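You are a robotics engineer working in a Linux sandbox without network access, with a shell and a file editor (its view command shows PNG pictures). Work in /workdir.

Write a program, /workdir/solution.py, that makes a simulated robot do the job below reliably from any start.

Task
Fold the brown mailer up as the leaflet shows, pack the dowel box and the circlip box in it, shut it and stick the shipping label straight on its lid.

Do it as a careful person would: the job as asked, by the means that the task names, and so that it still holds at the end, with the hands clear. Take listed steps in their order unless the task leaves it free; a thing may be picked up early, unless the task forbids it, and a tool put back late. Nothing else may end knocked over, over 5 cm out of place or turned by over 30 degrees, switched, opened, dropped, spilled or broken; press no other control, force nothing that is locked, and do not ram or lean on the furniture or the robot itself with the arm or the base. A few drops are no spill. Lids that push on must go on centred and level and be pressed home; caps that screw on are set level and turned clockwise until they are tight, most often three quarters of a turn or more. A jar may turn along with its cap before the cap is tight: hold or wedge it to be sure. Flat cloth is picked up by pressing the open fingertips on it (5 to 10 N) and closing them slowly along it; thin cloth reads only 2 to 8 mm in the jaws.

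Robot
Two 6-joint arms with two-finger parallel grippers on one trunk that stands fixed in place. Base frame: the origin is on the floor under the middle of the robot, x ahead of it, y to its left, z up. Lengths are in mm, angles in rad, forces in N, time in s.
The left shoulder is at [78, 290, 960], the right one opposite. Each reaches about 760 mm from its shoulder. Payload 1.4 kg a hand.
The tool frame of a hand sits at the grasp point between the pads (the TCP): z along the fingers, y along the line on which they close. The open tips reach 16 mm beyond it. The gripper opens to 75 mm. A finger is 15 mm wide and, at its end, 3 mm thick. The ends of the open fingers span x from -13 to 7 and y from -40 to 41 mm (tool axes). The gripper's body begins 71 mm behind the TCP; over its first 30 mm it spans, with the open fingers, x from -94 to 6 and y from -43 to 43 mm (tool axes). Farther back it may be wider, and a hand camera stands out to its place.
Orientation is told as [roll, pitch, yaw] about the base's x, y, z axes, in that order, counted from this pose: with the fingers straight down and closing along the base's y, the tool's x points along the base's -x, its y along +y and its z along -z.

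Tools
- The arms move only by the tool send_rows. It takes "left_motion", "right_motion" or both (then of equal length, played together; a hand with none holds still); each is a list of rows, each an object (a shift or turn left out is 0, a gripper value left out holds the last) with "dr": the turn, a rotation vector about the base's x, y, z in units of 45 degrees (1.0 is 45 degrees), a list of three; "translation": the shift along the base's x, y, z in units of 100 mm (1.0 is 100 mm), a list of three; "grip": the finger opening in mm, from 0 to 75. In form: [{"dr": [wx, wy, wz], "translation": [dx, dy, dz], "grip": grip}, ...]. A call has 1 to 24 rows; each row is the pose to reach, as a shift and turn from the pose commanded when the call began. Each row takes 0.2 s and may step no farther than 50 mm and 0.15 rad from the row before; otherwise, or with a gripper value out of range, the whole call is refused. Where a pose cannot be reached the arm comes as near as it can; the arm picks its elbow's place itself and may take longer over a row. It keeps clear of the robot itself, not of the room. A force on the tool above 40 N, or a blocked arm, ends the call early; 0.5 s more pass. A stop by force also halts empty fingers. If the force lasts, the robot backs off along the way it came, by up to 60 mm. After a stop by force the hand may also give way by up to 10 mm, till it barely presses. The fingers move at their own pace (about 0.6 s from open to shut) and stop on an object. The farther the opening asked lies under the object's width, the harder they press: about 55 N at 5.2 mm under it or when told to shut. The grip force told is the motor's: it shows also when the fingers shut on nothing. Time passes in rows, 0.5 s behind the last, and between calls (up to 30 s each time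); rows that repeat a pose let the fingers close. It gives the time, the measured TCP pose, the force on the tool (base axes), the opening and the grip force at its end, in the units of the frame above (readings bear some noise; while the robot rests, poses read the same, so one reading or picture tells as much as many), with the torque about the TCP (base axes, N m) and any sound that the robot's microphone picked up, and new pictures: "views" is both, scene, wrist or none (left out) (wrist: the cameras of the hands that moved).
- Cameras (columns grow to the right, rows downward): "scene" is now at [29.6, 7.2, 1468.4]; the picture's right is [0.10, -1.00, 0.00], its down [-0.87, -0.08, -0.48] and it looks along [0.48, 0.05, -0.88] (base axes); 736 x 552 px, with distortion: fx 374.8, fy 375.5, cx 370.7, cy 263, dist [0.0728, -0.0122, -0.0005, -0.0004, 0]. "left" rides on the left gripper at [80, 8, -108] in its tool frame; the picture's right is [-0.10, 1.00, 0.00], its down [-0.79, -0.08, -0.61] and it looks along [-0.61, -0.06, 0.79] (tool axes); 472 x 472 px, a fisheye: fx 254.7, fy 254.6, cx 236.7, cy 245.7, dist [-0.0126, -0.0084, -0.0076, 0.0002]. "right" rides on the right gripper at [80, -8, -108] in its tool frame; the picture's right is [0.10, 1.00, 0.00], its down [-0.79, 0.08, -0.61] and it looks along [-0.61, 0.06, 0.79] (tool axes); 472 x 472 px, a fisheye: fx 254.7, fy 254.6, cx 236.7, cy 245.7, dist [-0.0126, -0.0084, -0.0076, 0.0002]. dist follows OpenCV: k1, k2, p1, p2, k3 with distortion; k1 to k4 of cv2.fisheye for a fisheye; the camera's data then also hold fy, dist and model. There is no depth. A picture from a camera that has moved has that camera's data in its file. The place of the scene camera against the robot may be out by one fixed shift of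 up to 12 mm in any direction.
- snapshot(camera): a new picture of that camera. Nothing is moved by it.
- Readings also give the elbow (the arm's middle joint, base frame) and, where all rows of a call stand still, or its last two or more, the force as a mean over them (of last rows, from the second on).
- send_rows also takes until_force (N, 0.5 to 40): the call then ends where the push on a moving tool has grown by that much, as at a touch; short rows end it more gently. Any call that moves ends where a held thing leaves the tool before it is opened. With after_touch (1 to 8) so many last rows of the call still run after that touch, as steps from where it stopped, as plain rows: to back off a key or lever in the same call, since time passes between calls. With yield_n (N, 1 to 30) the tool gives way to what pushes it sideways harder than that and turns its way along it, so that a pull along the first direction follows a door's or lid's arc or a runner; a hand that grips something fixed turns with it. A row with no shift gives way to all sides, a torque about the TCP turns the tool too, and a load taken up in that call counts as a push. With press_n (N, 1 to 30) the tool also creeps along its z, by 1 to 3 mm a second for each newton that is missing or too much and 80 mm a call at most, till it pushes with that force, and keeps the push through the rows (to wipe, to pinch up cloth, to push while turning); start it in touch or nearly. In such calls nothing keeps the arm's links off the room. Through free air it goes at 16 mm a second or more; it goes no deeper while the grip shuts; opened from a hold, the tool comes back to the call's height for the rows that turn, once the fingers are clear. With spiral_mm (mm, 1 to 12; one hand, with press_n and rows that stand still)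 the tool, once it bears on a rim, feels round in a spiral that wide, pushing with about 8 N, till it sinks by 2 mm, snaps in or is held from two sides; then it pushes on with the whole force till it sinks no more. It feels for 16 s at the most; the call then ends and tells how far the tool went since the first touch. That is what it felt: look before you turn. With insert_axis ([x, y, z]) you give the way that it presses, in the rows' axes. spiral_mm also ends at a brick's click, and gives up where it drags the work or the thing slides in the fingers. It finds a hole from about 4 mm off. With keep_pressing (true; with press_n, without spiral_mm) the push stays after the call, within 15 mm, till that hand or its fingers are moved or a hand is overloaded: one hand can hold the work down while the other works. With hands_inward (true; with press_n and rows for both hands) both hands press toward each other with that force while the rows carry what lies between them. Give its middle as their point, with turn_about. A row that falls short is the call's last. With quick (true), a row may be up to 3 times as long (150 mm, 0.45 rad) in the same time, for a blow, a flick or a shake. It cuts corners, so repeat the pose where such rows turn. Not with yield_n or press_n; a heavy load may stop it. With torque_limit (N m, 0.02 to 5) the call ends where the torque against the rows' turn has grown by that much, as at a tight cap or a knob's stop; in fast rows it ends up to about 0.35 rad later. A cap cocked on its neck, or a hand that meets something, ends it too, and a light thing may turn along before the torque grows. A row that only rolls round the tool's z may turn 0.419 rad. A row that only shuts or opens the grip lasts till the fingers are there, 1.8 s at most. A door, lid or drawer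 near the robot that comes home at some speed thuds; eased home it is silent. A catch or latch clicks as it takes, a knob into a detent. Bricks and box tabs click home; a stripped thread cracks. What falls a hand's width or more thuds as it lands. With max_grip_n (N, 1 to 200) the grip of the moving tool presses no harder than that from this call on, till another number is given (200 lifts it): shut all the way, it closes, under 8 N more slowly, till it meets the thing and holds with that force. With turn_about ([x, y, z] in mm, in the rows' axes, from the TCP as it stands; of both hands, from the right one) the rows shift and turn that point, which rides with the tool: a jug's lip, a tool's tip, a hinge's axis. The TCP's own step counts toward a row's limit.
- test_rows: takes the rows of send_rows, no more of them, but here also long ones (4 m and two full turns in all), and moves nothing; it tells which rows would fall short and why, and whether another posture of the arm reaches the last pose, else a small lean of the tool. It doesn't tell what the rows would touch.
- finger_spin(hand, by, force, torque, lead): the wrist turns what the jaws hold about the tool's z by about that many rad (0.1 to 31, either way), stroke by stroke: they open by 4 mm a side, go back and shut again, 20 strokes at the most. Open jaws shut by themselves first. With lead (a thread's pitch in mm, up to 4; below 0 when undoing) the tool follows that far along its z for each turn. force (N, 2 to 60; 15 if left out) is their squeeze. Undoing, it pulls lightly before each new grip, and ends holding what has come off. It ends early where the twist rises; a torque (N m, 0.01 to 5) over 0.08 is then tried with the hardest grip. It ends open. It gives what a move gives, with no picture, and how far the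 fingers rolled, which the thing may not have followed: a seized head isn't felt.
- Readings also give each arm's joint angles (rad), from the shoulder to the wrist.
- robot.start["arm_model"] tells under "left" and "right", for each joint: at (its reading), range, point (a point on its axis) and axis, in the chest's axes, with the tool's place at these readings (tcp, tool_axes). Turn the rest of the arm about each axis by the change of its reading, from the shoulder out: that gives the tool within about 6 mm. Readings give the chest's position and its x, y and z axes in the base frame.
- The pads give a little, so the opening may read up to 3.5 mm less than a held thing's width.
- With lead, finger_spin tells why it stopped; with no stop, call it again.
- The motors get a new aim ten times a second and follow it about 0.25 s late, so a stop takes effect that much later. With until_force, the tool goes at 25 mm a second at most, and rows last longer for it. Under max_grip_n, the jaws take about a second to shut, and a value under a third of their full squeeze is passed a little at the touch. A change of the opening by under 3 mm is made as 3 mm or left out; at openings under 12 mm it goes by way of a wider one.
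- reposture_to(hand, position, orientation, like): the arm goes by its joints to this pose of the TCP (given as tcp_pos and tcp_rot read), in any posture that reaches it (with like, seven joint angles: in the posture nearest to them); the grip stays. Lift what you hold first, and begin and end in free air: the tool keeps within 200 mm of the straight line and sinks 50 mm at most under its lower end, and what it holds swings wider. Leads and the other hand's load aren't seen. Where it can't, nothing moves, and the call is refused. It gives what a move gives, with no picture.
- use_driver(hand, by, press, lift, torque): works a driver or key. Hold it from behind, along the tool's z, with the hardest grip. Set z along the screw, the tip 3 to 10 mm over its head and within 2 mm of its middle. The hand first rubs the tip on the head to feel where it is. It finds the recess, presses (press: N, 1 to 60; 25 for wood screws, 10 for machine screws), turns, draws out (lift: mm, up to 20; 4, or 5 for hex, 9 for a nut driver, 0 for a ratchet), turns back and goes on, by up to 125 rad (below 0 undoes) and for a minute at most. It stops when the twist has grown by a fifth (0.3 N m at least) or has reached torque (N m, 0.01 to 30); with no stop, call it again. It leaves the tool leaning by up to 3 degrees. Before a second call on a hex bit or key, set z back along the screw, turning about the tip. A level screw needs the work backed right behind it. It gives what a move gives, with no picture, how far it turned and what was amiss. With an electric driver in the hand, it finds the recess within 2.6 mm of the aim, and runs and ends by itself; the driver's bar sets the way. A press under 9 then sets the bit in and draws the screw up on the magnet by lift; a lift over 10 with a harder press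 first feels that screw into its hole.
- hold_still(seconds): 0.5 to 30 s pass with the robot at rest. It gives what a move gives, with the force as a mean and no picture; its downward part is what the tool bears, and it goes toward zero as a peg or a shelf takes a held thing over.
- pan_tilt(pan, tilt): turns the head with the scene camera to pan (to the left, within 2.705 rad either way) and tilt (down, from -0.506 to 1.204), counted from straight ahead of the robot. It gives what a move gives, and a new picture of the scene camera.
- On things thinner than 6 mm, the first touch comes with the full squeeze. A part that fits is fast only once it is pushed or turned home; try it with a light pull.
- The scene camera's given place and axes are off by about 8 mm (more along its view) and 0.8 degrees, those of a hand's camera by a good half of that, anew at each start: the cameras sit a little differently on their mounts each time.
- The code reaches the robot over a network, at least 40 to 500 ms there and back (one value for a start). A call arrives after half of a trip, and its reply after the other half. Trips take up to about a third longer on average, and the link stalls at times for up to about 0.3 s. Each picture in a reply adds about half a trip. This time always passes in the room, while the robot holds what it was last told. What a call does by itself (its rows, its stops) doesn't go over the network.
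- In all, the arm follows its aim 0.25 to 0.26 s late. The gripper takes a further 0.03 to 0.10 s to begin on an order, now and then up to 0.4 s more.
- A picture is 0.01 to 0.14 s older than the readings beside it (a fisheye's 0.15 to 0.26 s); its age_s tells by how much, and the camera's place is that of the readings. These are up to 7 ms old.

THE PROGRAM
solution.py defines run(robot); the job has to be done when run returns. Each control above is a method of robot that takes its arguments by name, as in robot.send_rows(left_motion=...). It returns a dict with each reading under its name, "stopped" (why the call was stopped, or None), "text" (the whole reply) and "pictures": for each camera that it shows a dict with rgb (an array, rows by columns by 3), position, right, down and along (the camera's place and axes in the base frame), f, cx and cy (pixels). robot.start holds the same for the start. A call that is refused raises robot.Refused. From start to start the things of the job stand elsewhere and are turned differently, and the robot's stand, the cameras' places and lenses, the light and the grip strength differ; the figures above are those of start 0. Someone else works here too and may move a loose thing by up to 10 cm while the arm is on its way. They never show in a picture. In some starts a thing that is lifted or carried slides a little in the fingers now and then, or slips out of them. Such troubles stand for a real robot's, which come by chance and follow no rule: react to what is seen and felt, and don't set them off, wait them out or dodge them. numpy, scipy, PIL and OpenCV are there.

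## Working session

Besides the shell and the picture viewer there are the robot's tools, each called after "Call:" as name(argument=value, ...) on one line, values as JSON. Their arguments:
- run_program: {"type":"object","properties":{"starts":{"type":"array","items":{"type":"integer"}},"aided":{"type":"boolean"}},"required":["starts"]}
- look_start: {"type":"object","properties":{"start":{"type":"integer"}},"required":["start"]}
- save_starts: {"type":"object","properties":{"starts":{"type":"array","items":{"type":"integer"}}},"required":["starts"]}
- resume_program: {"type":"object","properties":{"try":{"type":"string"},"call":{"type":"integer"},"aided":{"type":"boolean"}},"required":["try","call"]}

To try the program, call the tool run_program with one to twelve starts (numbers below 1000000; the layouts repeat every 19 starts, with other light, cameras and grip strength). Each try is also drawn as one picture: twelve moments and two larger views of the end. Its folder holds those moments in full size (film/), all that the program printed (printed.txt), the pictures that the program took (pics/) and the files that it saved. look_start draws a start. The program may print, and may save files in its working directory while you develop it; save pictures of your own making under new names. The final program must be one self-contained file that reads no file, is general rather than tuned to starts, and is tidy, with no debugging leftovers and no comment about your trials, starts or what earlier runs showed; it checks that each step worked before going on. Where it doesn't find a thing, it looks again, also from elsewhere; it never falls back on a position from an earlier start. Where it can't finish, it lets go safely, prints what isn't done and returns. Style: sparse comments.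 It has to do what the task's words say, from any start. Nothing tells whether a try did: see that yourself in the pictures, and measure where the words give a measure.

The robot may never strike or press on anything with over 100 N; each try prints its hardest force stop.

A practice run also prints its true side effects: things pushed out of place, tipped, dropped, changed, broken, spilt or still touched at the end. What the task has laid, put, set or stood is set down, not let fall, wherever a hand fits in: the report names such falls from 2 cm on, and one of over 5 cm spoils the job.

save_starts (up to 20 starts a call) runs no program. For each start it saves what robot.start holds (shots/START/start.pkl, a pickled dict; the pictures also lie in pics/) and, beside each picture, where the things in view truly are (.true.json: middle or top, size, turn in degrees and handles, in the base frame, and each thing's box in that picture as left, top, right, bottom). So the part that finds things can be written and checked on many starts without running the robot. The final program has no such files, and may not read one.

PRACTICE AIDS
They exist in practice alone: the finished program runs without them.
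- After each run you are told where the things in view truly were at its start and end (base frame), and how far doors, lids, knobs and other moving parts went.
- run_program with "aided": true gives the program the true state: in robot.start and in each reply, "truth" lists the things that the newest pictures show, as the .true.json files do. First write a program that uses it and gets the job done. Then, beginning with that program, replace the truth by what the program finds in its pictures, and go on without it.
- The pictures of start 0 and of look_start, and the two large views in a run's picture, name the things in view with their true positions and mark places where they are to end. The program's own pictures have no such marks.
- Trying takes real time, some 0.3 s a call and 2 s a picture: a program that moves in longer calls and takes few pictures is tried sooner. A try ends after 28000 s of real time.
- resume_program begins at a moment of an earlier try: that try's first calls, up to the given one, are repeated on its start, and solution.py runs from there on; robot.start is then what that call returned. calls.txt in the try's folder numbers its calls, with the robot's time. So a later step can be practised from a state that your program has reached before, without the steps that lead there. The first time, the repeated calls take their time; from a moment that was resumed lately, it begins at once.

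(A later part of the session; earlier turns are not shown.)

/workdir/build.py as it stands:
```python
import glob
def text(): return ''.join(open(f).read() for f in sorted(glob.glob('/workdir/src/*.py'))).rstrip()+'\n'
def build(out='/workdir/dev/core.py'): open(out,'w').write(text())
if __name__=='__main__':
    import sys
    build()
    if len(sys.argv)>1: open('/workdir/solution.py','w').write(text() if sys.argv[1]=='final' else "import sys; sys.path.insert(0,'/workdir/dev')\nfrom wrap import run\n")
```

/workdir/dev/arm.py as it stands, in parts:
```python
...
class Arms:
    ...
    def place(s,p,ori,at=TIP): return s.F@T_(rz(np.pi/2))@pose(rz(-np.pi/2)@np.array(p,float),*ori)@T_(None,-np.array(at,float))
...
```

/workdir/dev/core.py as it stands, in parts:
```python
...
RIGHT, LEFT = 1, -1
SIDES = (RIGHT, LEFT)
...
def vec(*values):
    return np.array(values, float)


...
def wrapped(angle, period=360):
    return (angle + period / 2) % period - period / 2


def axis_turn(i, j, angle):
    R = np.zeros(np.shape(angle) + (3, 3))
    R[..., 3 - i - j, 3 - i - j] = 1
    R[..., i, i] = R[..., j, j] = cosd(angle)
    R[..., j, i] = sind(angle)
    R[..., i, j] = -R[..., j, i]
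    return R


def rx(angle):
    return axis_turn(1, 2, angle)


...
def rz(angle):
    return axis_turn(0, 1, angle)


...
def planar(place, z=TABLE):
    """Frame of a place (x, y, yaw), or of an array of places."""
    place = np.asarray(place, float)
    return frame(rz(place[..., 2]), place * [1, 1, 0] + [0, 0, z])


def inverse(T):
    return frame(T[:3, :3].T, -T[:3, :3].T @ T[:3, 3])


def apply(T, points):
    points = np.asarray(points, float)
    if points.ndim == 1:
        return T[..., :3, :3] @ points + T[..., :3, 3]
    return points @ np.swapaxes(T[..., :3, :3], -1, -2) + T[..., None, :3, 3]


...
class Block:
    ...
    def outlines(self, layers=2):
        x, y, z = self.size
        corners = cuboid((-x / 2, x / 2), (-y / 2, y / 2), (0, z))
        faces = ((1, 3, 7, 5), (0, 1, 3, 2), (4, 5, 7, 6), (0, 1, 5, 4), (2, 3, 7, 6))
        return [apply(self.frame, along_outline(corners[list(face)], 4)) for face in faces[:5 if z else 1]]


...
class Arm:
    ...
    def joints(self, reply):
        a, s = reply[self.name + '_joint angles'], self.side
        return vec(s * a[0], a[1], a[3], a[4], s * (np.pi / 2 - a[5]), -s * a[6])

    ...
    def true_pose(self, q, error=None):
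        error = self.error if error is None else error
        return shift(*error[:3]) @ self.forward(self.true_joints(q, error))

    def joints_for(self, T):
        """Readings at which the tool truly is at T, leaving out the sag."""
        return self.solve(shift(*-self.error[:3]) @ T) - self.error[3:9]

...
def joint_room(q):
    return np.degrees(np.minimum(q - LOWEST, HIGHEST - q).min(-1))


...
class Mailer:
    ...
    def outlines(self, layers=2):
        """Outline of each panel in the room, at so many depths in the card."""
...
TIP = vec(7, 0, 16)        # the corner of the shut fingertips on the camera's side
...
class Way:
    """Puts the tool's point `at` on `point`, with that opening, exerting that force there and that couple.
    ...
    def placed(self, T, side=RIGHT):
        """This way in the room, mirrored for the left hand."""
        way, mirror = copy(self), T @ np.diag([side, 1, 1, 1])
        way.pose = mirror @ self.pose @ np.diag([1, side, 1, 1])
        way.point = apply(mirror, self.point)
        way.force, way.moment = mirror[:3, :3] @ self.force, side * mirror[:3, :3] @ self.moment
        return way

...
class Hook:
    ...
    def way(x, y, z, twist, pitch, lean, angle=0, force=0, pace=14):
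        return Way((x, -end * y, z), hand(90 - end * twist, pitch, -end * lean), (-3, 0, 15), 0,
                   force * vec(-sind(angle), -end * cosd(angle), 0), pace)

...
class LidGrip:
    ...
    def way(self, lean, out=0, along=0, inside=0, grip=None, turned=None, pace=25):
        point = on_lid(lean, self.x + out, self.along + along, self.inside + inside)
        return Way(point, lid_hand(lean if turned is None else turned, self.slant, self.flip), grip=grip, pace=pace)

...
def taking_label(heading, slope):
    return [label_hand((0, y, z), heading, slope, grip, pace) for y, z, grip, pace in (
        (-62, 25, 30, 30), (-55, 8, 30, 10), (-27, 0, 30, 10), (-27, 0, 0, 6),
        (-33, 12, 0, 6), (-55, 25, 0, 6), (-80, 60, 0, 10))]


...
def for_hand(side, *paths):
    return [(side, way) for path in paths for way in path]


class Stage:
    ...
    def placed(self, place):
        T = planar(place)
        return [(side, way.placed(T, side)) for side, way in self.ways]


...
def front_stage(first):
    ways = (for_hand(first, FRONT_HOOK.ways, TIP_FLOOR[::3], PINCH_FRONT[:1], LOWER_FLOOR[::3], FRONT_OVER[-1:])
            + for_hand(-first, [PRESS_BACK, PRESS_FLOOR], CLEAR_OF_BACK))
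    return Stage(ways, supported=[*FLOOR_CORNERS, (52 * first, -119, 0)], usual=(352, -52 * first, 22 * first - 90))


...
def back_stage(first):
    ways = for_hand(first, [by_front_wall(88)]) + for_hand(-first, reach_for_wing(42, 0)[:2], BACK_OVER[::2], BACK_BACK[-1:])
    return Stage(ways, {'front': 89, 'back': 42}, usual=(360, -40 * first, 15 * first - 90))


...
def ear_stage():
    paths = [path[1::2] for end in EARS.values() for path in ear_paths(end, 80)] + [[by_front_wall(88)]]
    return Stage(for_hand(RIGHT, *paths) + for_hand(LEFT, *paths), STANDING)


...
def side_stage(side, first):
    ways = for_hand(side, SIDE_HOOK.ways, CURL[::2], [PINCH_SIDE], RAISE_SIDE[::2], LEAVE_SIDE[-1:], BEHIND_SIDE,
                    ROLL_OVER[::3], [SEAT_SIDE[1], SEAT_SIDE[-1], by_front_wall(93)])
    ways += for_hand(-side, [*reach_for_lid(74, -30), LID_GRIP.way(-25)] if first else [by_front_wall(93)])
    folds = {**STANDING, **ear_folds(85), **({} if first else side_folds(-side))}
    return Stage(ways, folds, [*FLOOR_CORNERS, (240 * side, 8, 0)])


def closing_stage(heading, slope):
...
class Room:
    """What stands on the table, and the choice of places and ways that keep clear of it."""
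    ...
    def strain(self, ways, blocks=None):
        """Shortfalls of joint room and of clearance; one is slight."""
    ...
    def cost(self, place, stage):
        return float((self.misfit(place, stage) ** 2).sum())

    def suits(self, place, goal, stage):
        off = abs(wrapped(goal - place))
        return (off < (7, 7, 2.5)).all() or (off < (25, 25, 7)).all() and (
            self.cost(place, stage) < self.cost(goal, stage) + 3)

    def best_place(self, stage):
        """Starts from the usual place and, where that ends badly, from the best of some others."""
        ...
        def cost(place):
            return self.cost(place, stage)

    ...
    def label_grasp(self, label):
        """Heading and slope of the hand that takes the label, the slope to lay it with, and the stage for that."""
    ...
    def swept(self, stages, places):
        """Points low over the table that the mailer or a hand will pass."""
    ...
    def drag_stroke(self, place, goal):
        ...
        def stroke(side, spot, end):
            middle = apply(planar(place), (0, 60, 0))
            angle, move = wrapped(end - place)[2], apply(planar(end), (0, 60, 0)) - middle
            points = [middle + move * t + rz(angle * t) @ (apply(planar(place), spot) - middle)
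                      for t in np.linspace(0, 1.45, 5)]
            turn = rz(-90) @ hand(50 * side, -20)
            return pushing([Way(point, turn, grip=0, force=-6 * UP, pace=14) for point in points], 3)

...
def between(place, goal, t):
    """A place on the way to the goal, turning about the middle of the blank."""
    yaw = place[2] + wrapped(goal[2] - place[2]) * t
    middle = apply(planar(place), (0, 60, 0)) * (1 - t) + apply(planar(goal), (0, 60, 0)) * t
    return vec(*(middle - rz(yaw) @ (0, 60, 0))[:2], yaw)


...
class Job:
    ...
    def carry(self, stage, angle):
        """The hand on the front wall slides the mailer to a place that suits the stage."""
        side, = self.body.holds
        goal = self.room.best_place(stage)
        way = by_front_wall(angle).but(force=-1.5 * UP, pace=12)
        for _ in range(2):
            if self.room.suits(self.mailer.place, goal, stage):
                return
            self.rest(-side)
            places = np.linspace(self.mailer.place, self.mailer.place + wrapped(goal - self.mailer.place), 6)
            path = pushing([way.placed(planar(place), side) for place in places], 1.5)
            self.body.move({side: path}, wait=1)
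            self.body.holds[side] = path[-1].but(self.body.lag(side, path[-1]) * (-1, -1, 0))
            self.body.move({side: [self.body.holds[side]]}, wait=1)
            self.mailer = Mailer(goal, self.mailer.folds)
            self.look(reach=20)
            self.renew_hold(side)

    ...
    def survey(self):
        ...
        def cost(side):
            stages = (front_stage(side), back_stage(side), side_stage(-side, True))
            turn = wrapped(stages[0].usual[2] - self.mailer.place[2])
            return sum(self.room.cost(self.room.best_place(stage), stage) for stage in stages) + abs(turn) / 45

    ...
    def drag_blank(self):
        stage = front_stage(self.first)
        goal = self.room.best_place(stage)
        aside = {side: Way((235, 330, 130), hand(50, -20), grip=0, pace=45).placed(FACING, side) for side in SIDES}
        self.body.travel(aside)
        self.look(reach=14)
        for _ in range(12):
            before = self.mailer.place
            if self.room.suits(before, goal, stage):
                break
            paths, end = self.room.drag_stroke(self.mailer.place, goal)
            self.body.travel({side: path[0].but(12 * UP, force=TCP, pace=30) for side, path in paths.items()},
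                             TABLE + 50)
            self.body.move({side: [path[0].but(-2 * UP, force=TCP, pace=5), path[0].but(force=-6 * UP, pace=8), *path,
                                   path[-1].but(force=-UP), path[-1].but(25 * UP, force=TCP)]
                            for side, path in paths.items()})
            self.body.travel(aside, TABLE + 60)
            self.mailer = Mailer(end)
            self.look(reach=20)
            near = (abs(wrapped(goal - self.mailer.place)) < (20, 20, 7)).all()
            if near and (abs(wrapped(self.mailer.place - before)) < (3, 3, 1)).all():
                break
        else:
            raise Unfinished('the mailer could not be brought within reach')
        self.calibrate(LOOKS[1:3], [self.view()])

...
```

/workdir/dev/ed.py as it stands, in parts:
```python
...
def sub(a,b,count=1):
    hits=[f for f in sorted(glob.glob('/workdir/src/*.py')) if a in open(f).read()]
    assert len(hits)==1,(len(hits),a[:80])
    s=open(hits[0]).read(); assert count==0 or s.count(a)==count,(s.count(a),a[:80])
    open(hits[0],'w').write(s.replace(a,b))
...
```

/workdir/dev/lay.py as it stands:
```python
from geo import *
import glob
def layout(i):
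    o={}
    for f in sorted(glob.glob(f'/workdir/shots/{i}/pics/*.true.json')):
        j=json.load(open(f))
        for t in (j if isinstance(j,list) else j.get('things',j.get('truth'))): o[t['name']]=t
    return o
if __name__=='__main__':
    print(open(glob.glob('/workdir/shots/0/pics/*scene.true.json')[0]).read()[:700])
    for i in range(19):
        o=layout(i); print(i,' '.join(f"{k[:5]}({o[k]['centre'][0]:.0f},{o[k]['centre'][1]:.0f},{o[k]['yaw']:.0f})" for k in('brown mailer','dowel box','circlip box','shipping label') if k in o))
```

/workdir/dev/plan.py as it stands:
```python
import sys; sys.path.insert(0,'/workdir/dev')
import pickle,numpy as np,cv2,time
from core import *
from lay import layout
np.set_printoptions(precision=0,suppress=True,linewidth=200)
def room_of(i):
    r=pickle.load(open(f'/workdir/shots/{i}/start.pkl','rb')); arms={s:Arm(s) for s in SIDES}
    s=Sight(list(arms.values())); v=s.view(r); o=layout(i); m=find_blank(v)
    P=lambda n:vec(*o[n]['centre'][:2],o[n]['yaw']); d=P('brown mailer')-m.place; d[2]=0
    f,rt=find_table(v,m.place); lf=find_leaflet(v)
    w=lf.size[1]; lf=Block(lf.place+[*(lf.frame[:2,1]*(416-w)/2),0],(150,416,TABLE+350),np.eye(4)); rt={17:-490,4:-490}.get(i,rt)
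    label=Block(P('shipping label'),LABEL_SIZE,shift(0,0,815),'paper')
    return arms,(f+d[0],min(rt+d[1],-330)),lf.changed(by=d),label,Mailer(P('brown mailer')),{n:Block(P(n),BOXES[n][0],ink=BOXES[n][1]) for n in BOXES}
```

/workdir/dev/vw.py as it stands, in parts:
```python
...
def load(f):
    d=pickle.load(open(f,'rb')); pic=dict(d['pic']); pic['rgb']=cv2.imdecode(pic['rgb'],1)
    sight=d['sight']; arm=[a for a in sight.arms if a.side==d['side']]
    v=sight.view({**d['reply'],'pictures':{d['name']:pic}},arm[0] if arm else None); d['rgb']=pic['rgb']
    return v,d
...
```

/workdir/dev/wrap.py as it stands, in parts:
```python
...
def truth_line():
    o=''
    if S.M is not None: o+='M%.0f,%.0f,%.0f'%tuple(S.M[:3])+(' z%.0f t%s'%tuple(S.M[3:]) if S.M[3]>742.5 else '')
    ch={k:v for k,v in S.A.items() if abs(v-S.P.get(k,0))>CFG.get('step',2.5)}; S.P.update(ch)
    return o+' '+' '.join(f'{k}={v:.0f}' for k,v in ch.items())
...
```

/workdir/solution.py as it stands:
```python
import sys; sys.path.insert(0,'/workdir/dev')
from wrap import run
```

View /tmp/a.png

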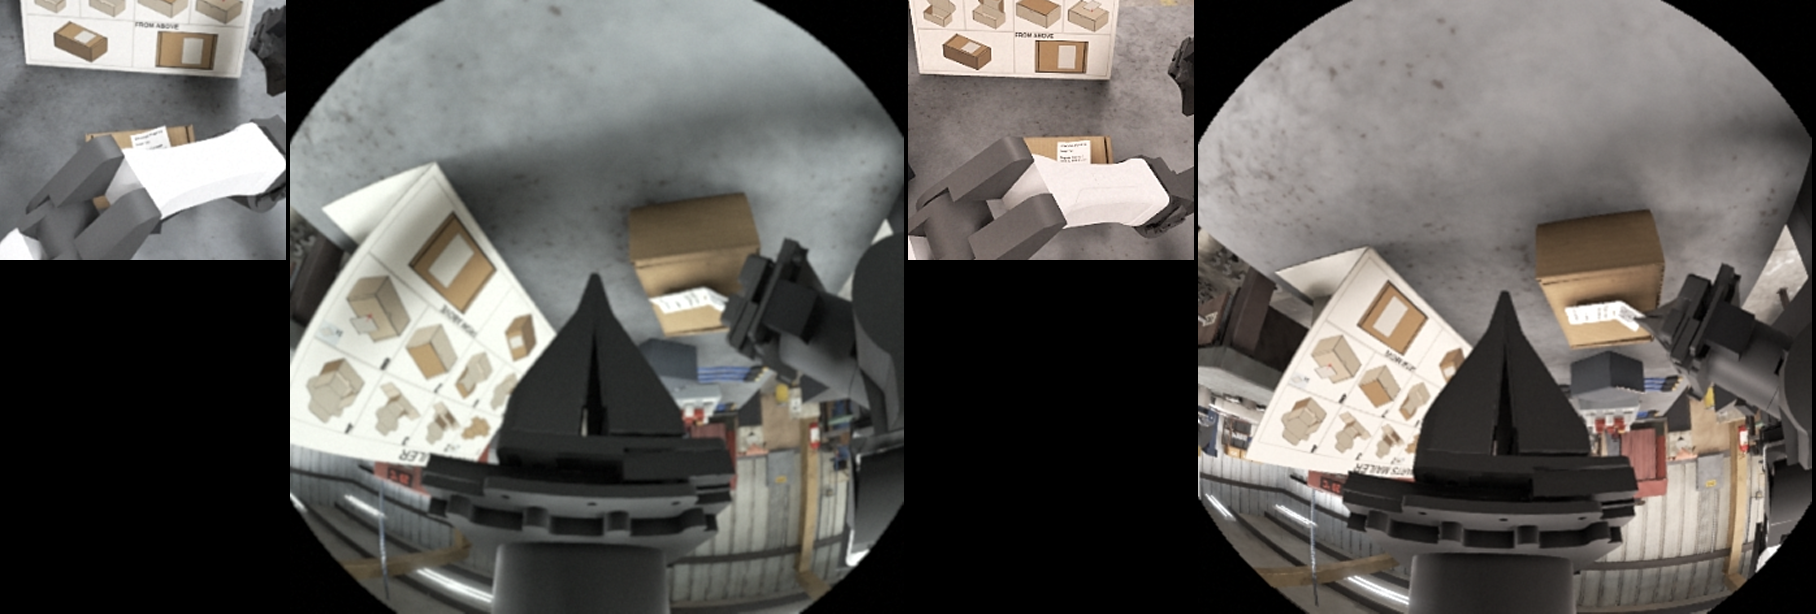

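```bash
cd /workdir; python - <<'E'
import sys,pickle,numpy as np,glob,re
sys.path.insert(0,'dev')
from core import *
np.set_printoptions(precision=1,suppress=True,linewidth=200)
def stream(f):
    with open(f,'rb') as h:
        while True:
            try: yield pickle.load(h)
            except EOFError: return
for s,a,b in ((27,293,304),(25,344,354),(29,319,328)):
    job=pickle.load(open(f'runs/094_start{s}/state11.pkl','rb'))['job']; M=None; print(s)
    for n,c,r in stream(f'runs/094_start{s}/replies.pkl'):
        for t in r.get('truth',[]):
            if t['name']=='brown mailer': M=t
        if a<=n<=b and c!='snapshot':
            Ti=inverse(planar((*M['centre'][:2],M['yaw'])))
            lab=[(apply(Ti,t['centre']),wrapped(t['yaw']-M['yaw']),t['tilt']) for t in r.get('truth',[]) if t['name']=='shipping label']
            tips=[apply(Ti,apply(arm.true_pose(arm.joints(r)),TIP if arm.side>0 else (-3,0,14.5))) for arm in job.body.arms.values()]
            print(' ',n,'R',tips[0],Ti[:3,:3]@r['right_force'],'L',tips[1],r['left_finger_gap'],lab,M['centre'],M['yaw'])
E
grep -h -A1 "lay_label" runs/094_start{11,23,34,31}/log.txt | grep "fit paper"
```

```text
27
  293 R [204.   42.9 136.8] [ 0.3 -0.4 -0.2] L [ 14.4 -21.   73.7] 0.3 [(array([14.1,  3.8, 73. ]), -1.0, 10)] [396.0, -11.0, 741.0] -89.0
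  296 R [20.7 27.3 76.9] [ 2.2 -0.9  0.3] L [ 14.5 -20.9  73.7] 0.3 [(array([14.1,  3.8, 73. ]), -1.0, 10)] [396.0, -11.0, 741.0] -89.0
  297 R [21.  27.6 63.9] [-0.  -0.1  4.6] L [ 14.5 -20.9  73.7] 0.3 [(array([14.1,  3.8, 73. ]), -1.0, 10)] [396.0, -11.0, 741.0] -89.0
  298 R [21.4 27.7 63.4] [-0.5  0.8  7.7] L [ 14.5 -20.9  73.7] 0.3 [(array([14.1,  3.8, 73. ]), -1.0, 10)] [396.0, -11.0, 741.0] -89.0
  299 R [21.7 26.5 61.5] [-0.2  1.6  6.5] L [ 13.6 -21.   71.8] 8.6 [(array([18. ,  2.7, 70. ]), -9.0, 3)] [396.0, -11.0, 741.0] -89.0
  300 R [21.9 26.2 60.6] [0.5 0.5 7.7] L [-27.6 -40.4 113.6] 8.6 [(array([18. , -0.3, 62. ]), -9.0, 3)] [396.0, -11.0, 741.0] -89.0
  301 R [21.9 26.2 60.6] [ 0.5 -0.1  8.9] L [-452.8 -154.5  245.7] 75.0 [(array([18. , -0.3, 62. ]), -9.0, 3)] [396.0, -11.0, 741.0] -89.0
  302 R [21.7 27.7 84.5] [ 0.2 -1.1 -0.7] L [-452.9 -154.5  246. ] 75.0 [(array([18. , -0.3, 62. ]), -9.0, 3)] [396.0, -11.0, 741.0] -89.0
  303 R [20.1  3.3 71.4] [-0.6  1.4  0. ] L [-452.9 -154.5  246. ] 75.0 [(array([18. , -0.3, 62. ]), -9.0, 3)] [396.0, -11.0, 741.0] -89.0
  304 R [21.9  1.5 61.5] [0.4 0.6 3.8] L [-452.9 -154.5  246. ] 75.0 [(array([18. , -0.3, 62. ]), -9.0, 3)] [396.0, -11.0, 741.0] -89.0
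25
  344 R [207.2  40.2 139.7] [ 0.3 -1.   0.2] L [ 15.6 -26.2  74.5] 0.4 [(array([17. ,  1.7, 74. ]), -4.0, 15)] [407.0, -37.0, 741.0] -89.0
  347 R [22.8 28.  76.6] [-1.   2.4 -0.1] L [ 15.5 -26.   74.8] 0.4 [(array([17. ,  1.7, 74. ]), -4.0, 15)] [407.0, -37.0, 741.0] -89.0
  348 R [19.3 30.2 64.5] [-1.6  1.6  3.9] L [ 15.8 -25.8  74.7] 0.4 [(array([17. ,  1.7, 74. ]), -4.0, 15)] [407.0, -37.0, 741.0] -89.0
  349 R [17.7 31.2 62.9] [-1.9 -0.5  6.5] L [ 15.8 -25.8  74.7] 0.4 [(array([17. ,  1.7, 74. ]), -4.0, 15)] [407.0, -37.0, 741.0] -89.0
  350 R [18.8 30.6 61.4] [0.5 0.4 8. ] L [ 14.7 -26.4  71.3] 8.6 [(array([20. , -0.3, 72. ]), -10.0, 11)] [407.0, -37.0, 741.0] -89.0
  351 R [18.8 30.6 61.4] [-0.  -0.4  8.5] L [-25.4 -41.6 112. ] 8.6 [(array([20. , -1.3, 66. ]), -10.0, 7)] [407.0, -37.0, 741.0] -89.0
  352 R [18.8 30.6 61.4] [-0.8  0.2  7.4] L [-482.4 -167.2  242.3] 74.7 [(array([20. , -2.3, 65. ]), -10.0, 3)] [407.0, -37.0, 741.0] -89.0
  353 R [20.5 23.8 86.5] [ 1. -0. -1.] L [-482.4 -167.2  242.3] 74.7 [(array([21. , -1.4, 62. ]), -10.0, 3)] [407.0, -37.0, 741.0] -89.0
  354 R [22.8  2.3 71.4] [ 0.2  0.9 -0.1] L [-482.4 -167.2  242.3] 74.7 [(array([21. , -1.4, 62. ]), -10.0, 3)] [407.0, -37.0, 741.0] -89.0
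29
  319 R [202.3  40.6 140.3] [-0.7 -0.7 -0.1] L [ 23.1 -31.7  75.8] 0.2 [(array([25.5,  4.8, 72. ]), -2.0, 10)] [385.0, -8.0, 741.0] -85.0
  322 R [16.3 22.2 77.1] [1.  0.3 1.4] L [ 23.4 -31.6  75.7] 0.2 [(array([25.5,  4.8, 72. ]), -2.0, 10)] [385.0, -8.0, 741.0] -85.0
  323 R [17.4 22.1 62.7] [0.3 2.3 4.5] L [ 23.1 -31.7  74.9] 0.2 [(array([25.5,  4.8, 72. ]), -2.0, 10)] [385.0, -8.0, 741.0] -85.0
  324 R [17.7 21.2 61.6] [-0.3 -0.1  7. ] L [ 23.1 -31.5  75.2] 0.2 [(array([25.5,  4.8, 72. ]), -2.0, 10)] [385.0, -8.0, 741.0] -85.0
  325 R [18.1 20.8 59.9] [-0.1  0.   6.9] L [ 23.1 -31.9  71.4] 8.5 [(array([25.4,  3.8, 69. ]), -4.0, 2)] [385.0, -8.0, 741.0] -85.0
  326 R [18.1 20.8 59.9] [0.  0.3 7.4] L [-19.7 -52.1 107.4] 8.5 [(array([25.3,  1.8, 62. ]), -4.0, 2)] [385.0, -8.0, 741.0] -85.0
  327 R [18.7 21.5 60.7] [0.6 1.  7.2] L [-458.3 -116.8  242. ] 74.5 [(array([25.3,  1.8, 62. ]), -4.0, 2)] [385.0, -8.0, 741.0] -85.0
  328 R [17.4 18.9 84.7] [-0.4  2.1  0. ] L [-458.4 -116.6  242.1] 74.5 [(array([25.3,  1.8, 62. ]), -4.0, 3)] [385.0, -8.0, 741.0] -85.0
324   fit paper [17.  5.  6.] share 0.75 err 1.9,-1.0,3.5 [2]
309   fit paper [20.  4.  4.] share 0.83 err -3.3,-2.7,0.6 [2]
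317   fit paper [17. -0.  6.] share 0.82 err 2.0,-8.4,2.0 [2]
313   fit paper [19.  6. 11.] share 0.66 err 3.5,3.0,4.6 [2]
317   fit paper [18.  5.  1.] share 0.70 err 4.5,4.0,2.8 [2]
```

```bash
cd /workdir; ls runs/094_start25 | grep v3[3-7]; ls runs/094_start27 | grep -E "v29|v32"; python dev/vw.py /tmp/a.png 4 094_start25/v341s:350,200,450,280 094_start25/v345s:350,200,450,280 094_start25/v376s:350,200,450,280; python dev/vw.py /tmp/b.png 4 094_start27/v290s:330,205,430,285 094_start27/v294s:330,205,430,285 094_start27/v325s:330,205,430,285;  python dev/vw.py /tmp/c.png 3.33 094_start27/v291r:240,170,360,290 094_start27/v295r:240,170,360,290 094_start27/v326r:240,170,360,290; python -c "
import cv2,numpy as np
I=[cv2.imread(f'/tmp/{c}.png') for c in 'abc']; w=min(i.shape[1] for i in I); cv2.imwrite('/tmp/a.png',np.vstack([i[:,:w] for i in I]))"
```

```text
v330r.pkl
v332s.pkl
v337s.pkl
v341s.pkl
v342r.pkl
v345s.pkl
v346r.pkl
v375s.pkl
v376s.pkl
v377r.pkl
v290s.pkl
v291r.pkl
v294s.pkl
v295r.pkl
v324s.pkl
v325s.pkl
v326r.pkl
```

View /tmp/a.png

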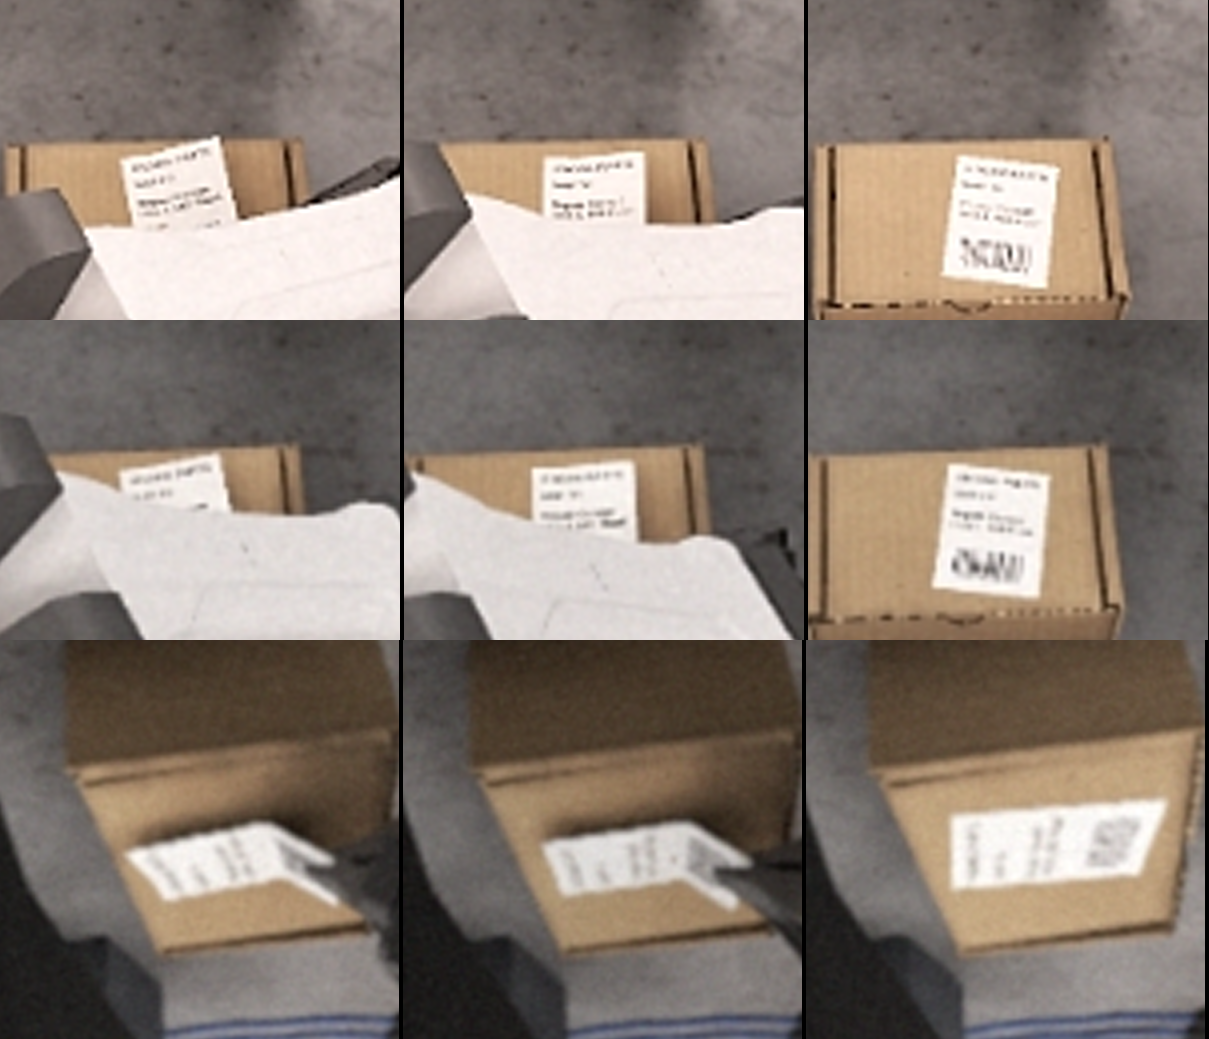

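```bash
cd /workdir; cat > /tmp/h.py <<'E'
import sys; sys.path.insert(0,'/workdir/dev')
from plan import *
import core
def label_hand(point, heading, slope, grip=None, pace=6):
    turn = rx(-slope) @ rz(heading) @ np.array([(-1, 0, 0), (0, 0, 1), (0, 1, 0)], float)
    return Way(point, turn, (-3, 0, 14.5), grip, pace=pace)
core.label_hand=label_hand
for i in map(int,sys.argv[1:]):
    arms,table,lf,label,m,boxes=room_of(i); R=Room(arms,table,lf,label); o=f'{i} {label.place}'
    for h in (-20,-10,0,10,20,30):
        def taking(slope):
            ways=[w.placed(label.frame) for w in taking_label(h,slope)]
            return (R.strain(for_hand(LEFT,ways),[R.leaflet])**2).sum()+((slope-26)/5)**2
        t=min(range(18,45,2),key=taking); q=arms[LEFT].joints_for(np.array([w.placed(label.frame).pose for w in taking_label(h,t)]))
        c=[]
        for lay in (30,38,44):
            st=closing_stage(h,lay); c.append((R.cost(R.best_place(st),st),lay))
        o+=f' | {h}: t{t} {taking(t):.0f} j{joint_room(q).min():.0f} l{min(c)[1]} {min(c)[0]:.0f}'
    print(o,flush=True)
E
(python /tmp/h.py 0 1 2 3 4 5 6 7 8 9 > /tmp/h0.txt &  python /tmp/h.py 10 11 12 13 14 15 16 17 18 > /tmp/h1.txt; wait); cat /tmp/h0.txt /tmp/h1.txt
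```

```text
0 [511. 326. -60.] | -20: t26 0 j15 l44 3 | -10: t26 0 j22 l44 3 | 0: t26 0 j31 l44 3 | 10: t26 0 j29 l44 3 | 20: t26 0 j23 l44 3 | 30: t26 0 j19 l44 3
1 [518. 240. -90.] | -20: t26 0 j9 l44 6 | -10: t26 0 j11 l44 6 | 0: t26 0 j15 l44 6 | 10: t26 0 j21 l44 6 | 20: t26 0 j28 l44 6 | 30: t26 0 j27 l44 6
2 [502. 404. -96.] | -20: t18 20 j0 l44 0 | -10: t22 2 j8 l44 0 | 0: t26 0 j10 l44 0 | 10: t28 0 j9 l44 0 | 20: t28 0 j10 l44 0 | 30: t28 0 j12 l44 0
3 [ 455.  355. -127.] | -20: t18 1123 j-49 l44 3 | -10: t44 1364 j-53 l44 3 | 0: t18 585 j-41 l44 3 | 10: t18 179 j-14 l44 3 | 20: t28 134 j-10 l44 3 | 30: t36 87 j-6 l44 3
4 [444. 198. -74.] | -20: t32 2 j11 l44 14 | -10: t30 1 j18 l44 15 | 0: t26 0 j26 l44 16 | 10: t26 0 j24 l44 14 | 20: t26 0 j21 l44 15 | 30: t26 0 j19 l44 37
5 [ 566.  466. -122.] | -20: t18 1693 j-59 l44 1 | -10: t44 1254 j-48 l44 1 | 0: t18 350 j-25 l44 1 | 10: t18 90 j-7 l44 1 | 20: t18 21 j2 l38 1 | 30: t18 4 j7 l30 2
6 [383. 297. -53.] | -20: t44 37 j8 l44 4 | -10: t44 23 j18 l44 5 | 0: t42 14 j29 l44 5 | 10: t38 8 j34 l44 5 | 20: t34 4 j29 l44 6 | 30: t28 0 j11 l44 16
7 [ 648.  209. -105.] | -20: t26 0 j19 l44 1 | -10: t26 0 j23 l44 1 | 0: t26 0 j25 l44 1 | 10: t26 0 j27 l44 1 | 20: t26 0 j29 l38 1 | 30: t26 0 j31 l30 1
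8 [492. 254. -79.] | -20: t30 1 j8 l44 6 | -10: t28 0 j12 l44 6 | 0: t26 0 j17 l44 6 | 10: t26 0 j25 l44 6 | 20: t26 0 j27 l44 6 | 30: t26 0 j20 l44 6
9 [ 639.  240. -110.] | -20: t26 0 j11 l44 0 | -10: t26 0 j16 l44 0 | 0: t26 0 j19 l44 0 | 10: t26 0 j22 l44 0 | 20: t26 0 j24 l44 0 | 30: t26 0 j26 l44 0
10 [429. 332. -82.] | -20: t44 17 j6 l44 2 | -10: t44 16 j6 l44 2 | 0: t42 13 j7 l44 2 | 10: t36 6 j7 l44 2 | 20: t30 1 j10 l44 3 | 30: t26 0 j17 l44 4
11 [578. 273. -69.] | -20: t26 0 j26 l44 2 | -10: t26 0 j34 l44 2 | 0: t26 0 j42 l44 1 | 10: t26 0 j35 l44 2 | 20: t26 0 j26 l44 1 | 30: t26 0 j20 l44 2
12 [381. 283. -91.] | -20: t44 67 j-3 l44 6 | -10: t44 70 j-4 l44 7 | 0: t44 49 j-1 l44 7 | 10: t44 22 j4 l44 7 | 20: t40 10 j9 l44 8 | 30: t40 11 j19 l38 21
13 [598. 270. -63.] | -20: t26 0 j33 l44 0 | -10: t26 0 j43 l44 0 | 0: t26 0 j40 l44 0 | 10: t26 0 j31 l44 0 | 20: t26 0 j24 l44 0 | 30: t26 0 j19 l44 1
14 [ 527.  322. -109.] | -20: t18 40 j-3 l44 3 | -10: t18 3 j8 l44 3 | 0: t26 0 j10 l44 3 | 10: t26 0 j12 l44 3 | 20: t28 0 j12 l44 3 | 30: t28 0 j13 l44 3
15 [529. 252. -91.] | -20: t26 0 j12 l44 6 | -10: t26 0 j13 l44 6 | 0: t26 0 j16 l44 6 | 10: t26 0 j21 l44 6 | 20: t26 0 j28 l44 6 | 30: t26 0 j30 l44 6
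16 [ 513.  364. -109.] | -20: t18 206 j-20 l44 0 | -10: t18 28 j-1 l44 0 | 0: t20 4 j7 l44 0 | 10: t26 0 j10 l44 0 | 20: t28 0 j10 l44 0 | 30: t30 1 j11 l44 0
17 [496. 179. -66.] | -20: t26 0 j27 l44 10 | -10: t26 0 j36 l44 11 | 0: t26 0 j28 l44 12 | 10: t26 0 j23 l44 11 | 20: t26 0 j21 l44 13 | 30: t28 2 j6 l44 24
18 [535. 308. -95.] | -20: t26 0 j16 l44 3 | -10: t26 0 j13 l44 3 | 0: t26 0 j13 l44 3 | 10: t26 0 j15 l44 3 | 20: t26 0 j19 l44 3 | 30: t26 0 j25 l44 3
```

```bash
cd /workdir; cp -r src /tmp/src_094; cat dev/ed.py; python - <<'E'
import sys; sys.path.insert(0,'dev')
from ed import *
sub('''def axis_turn(i, j, angle):''','''def offset(place, goal):
    """From one place (x, y, yaw) to another, turning the short way."""
    return vec(*(goal - place)[:2], wrapped(goal[2] - place[2]))


def axis_turn(i, j, angle):''')
sub("off = abs(wrapped(goal - place))","off = abs(offset(place, goal))")
sub("wrapped(end - place)[2]","offset(place, end)[2]")
sub("yaw = place[2] + wrapped(goal[2] - place[2]) * t","yaw = place[2] + offset(place, goal)[2] * t")
sub("self.mailer.place + wrapped(goal - self.mailer.place), 6)","self.mailer.place + offset(self.mailer.place, goal), 6)")
sub("turn = wrapped(stages[0].usual[2] - self.mailer.place[2])","turn = offset(self.mailer.place, stages[0].usual)[2]")
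sub("near = (abs(wrapped(goal - self.mailer.place)) < (20, 20, 7)).all()","near = (abs(offset(self.mailer.place, goal)) < (20, 20, 7)).all()")
sub("abs(wrapped(self.mailer.place - before))","abs(offset(before, self.mailer.place))")
E
python build.py dev; cat > /tmp/map.py <<'E'
import sys; sys.path.insert(0,'/workdir/dev')
from plan import *
def draw(i):
    arms,table,lf,label,m,boxes=room_of(i); R=Room(arms,table,lf,label)
    def cost(side):
        st=(front_stage(side),back_stage(side),side_stage(-side,True))
        return sum(R.cost(R.best_place(s),s) for s in st)+abs(offset(m.place,st[0].usual)[2])/45
    first=min(SIDES,key=cost); lg=R.label_grasp(label)
    stages=[front_stage(first),back_stage(first),ear_stage(),side_stage(-first,True),side_stage(first,False),lg[-1]]
    places=[R.best_place(s) for s in stages]
    im=np.full((330,560,3),255,np.uint8); px=lambda p:np.round(np.c_[(520-np.array(p)[...,1].ravel())/2,(800-np.array(p)[...,0].ravel())/2]).astype(np.int32)
    cv2.rectangle(im,tuple(px([[table[0],table[1]]])[0].tolist()),(0,0),(225,225,225),-1)
    cols=[(0,0,255),(0,140,255),(0,200,200),(0,160,0),(200,0,200),(255,0,0)]
    for s,p,c in zip(stages,places,cols):
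        for u in px(R.swept([s],[p])): cv2.circle(im,tuple(u.tolist()),1,c,-1)
    for o in m.outlines(1): cv2.polylines(im,[px(o)],True,(90,90,90))
    for b in (lf,R.feeder,*boxes.values()): cv2.polylines(im,[px(b.outlines()[0])],True,(0,0,0),2)
    for r in (490,520): cv2.circle(im,tuple(px([[60,-300]])[0].tolist()),r//2,(150,150,150))
    cv2.putText(im,f'{i} first {first} '+' '.join('%.0f,%.0f'%tuple(p[:2]) for p in places),(4,322),0,.42,(0,0,0))
    cv2.imwrite(f'/tmp/map{i}.png',im)
for i in sys.argv[1:]: draw(int(i))
E
(python /tmp/map.py 0 1 2 3 4 5 6 7 8 9 &  python /tmp/map.py 10 11 12 13 14 15 16 17 18; wait); python -c "
import cv2,numpy as np
I=[cv2.imread(f'/tmp/map{i}.png') for i in range(19)]; I.append(I[0]*0)
cv2.imwrite('/tmp/a.png',np.vstack([np.hstack(I[k:k+4]) for k in range(0,20,4)]))"
```

```text
import glob
def sub(a,b,count=1):
    hits=[f for f in sorted(glob.glob('/workdir/src/*.py')) if a in open(f).read()]
    assert len(hits)==1,(len(hits),a[:80])
    s=open(hits[0]).read(); assert count==0 or s.count(a)==count,(s.count(a),a[:80])
    open(hits[0],'w').write(s.replace(a,b))
def between(a,b,new):
    """replace from the start of a up to (not including) b"""
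    hits=[f for f in sorted(glob.glob('/workdir/src/*.py')) if a in open(f).read()]
    assert len(hits)==1,(len(hits),a[:80])
    s=open(hits[0]).read(); assert s.count(a)==1,a; i=s.index(a); j=s.index(b,i+1) if b else len(s)
    open(hits[0],'w').write(s[:i]+new+s[j:])
```

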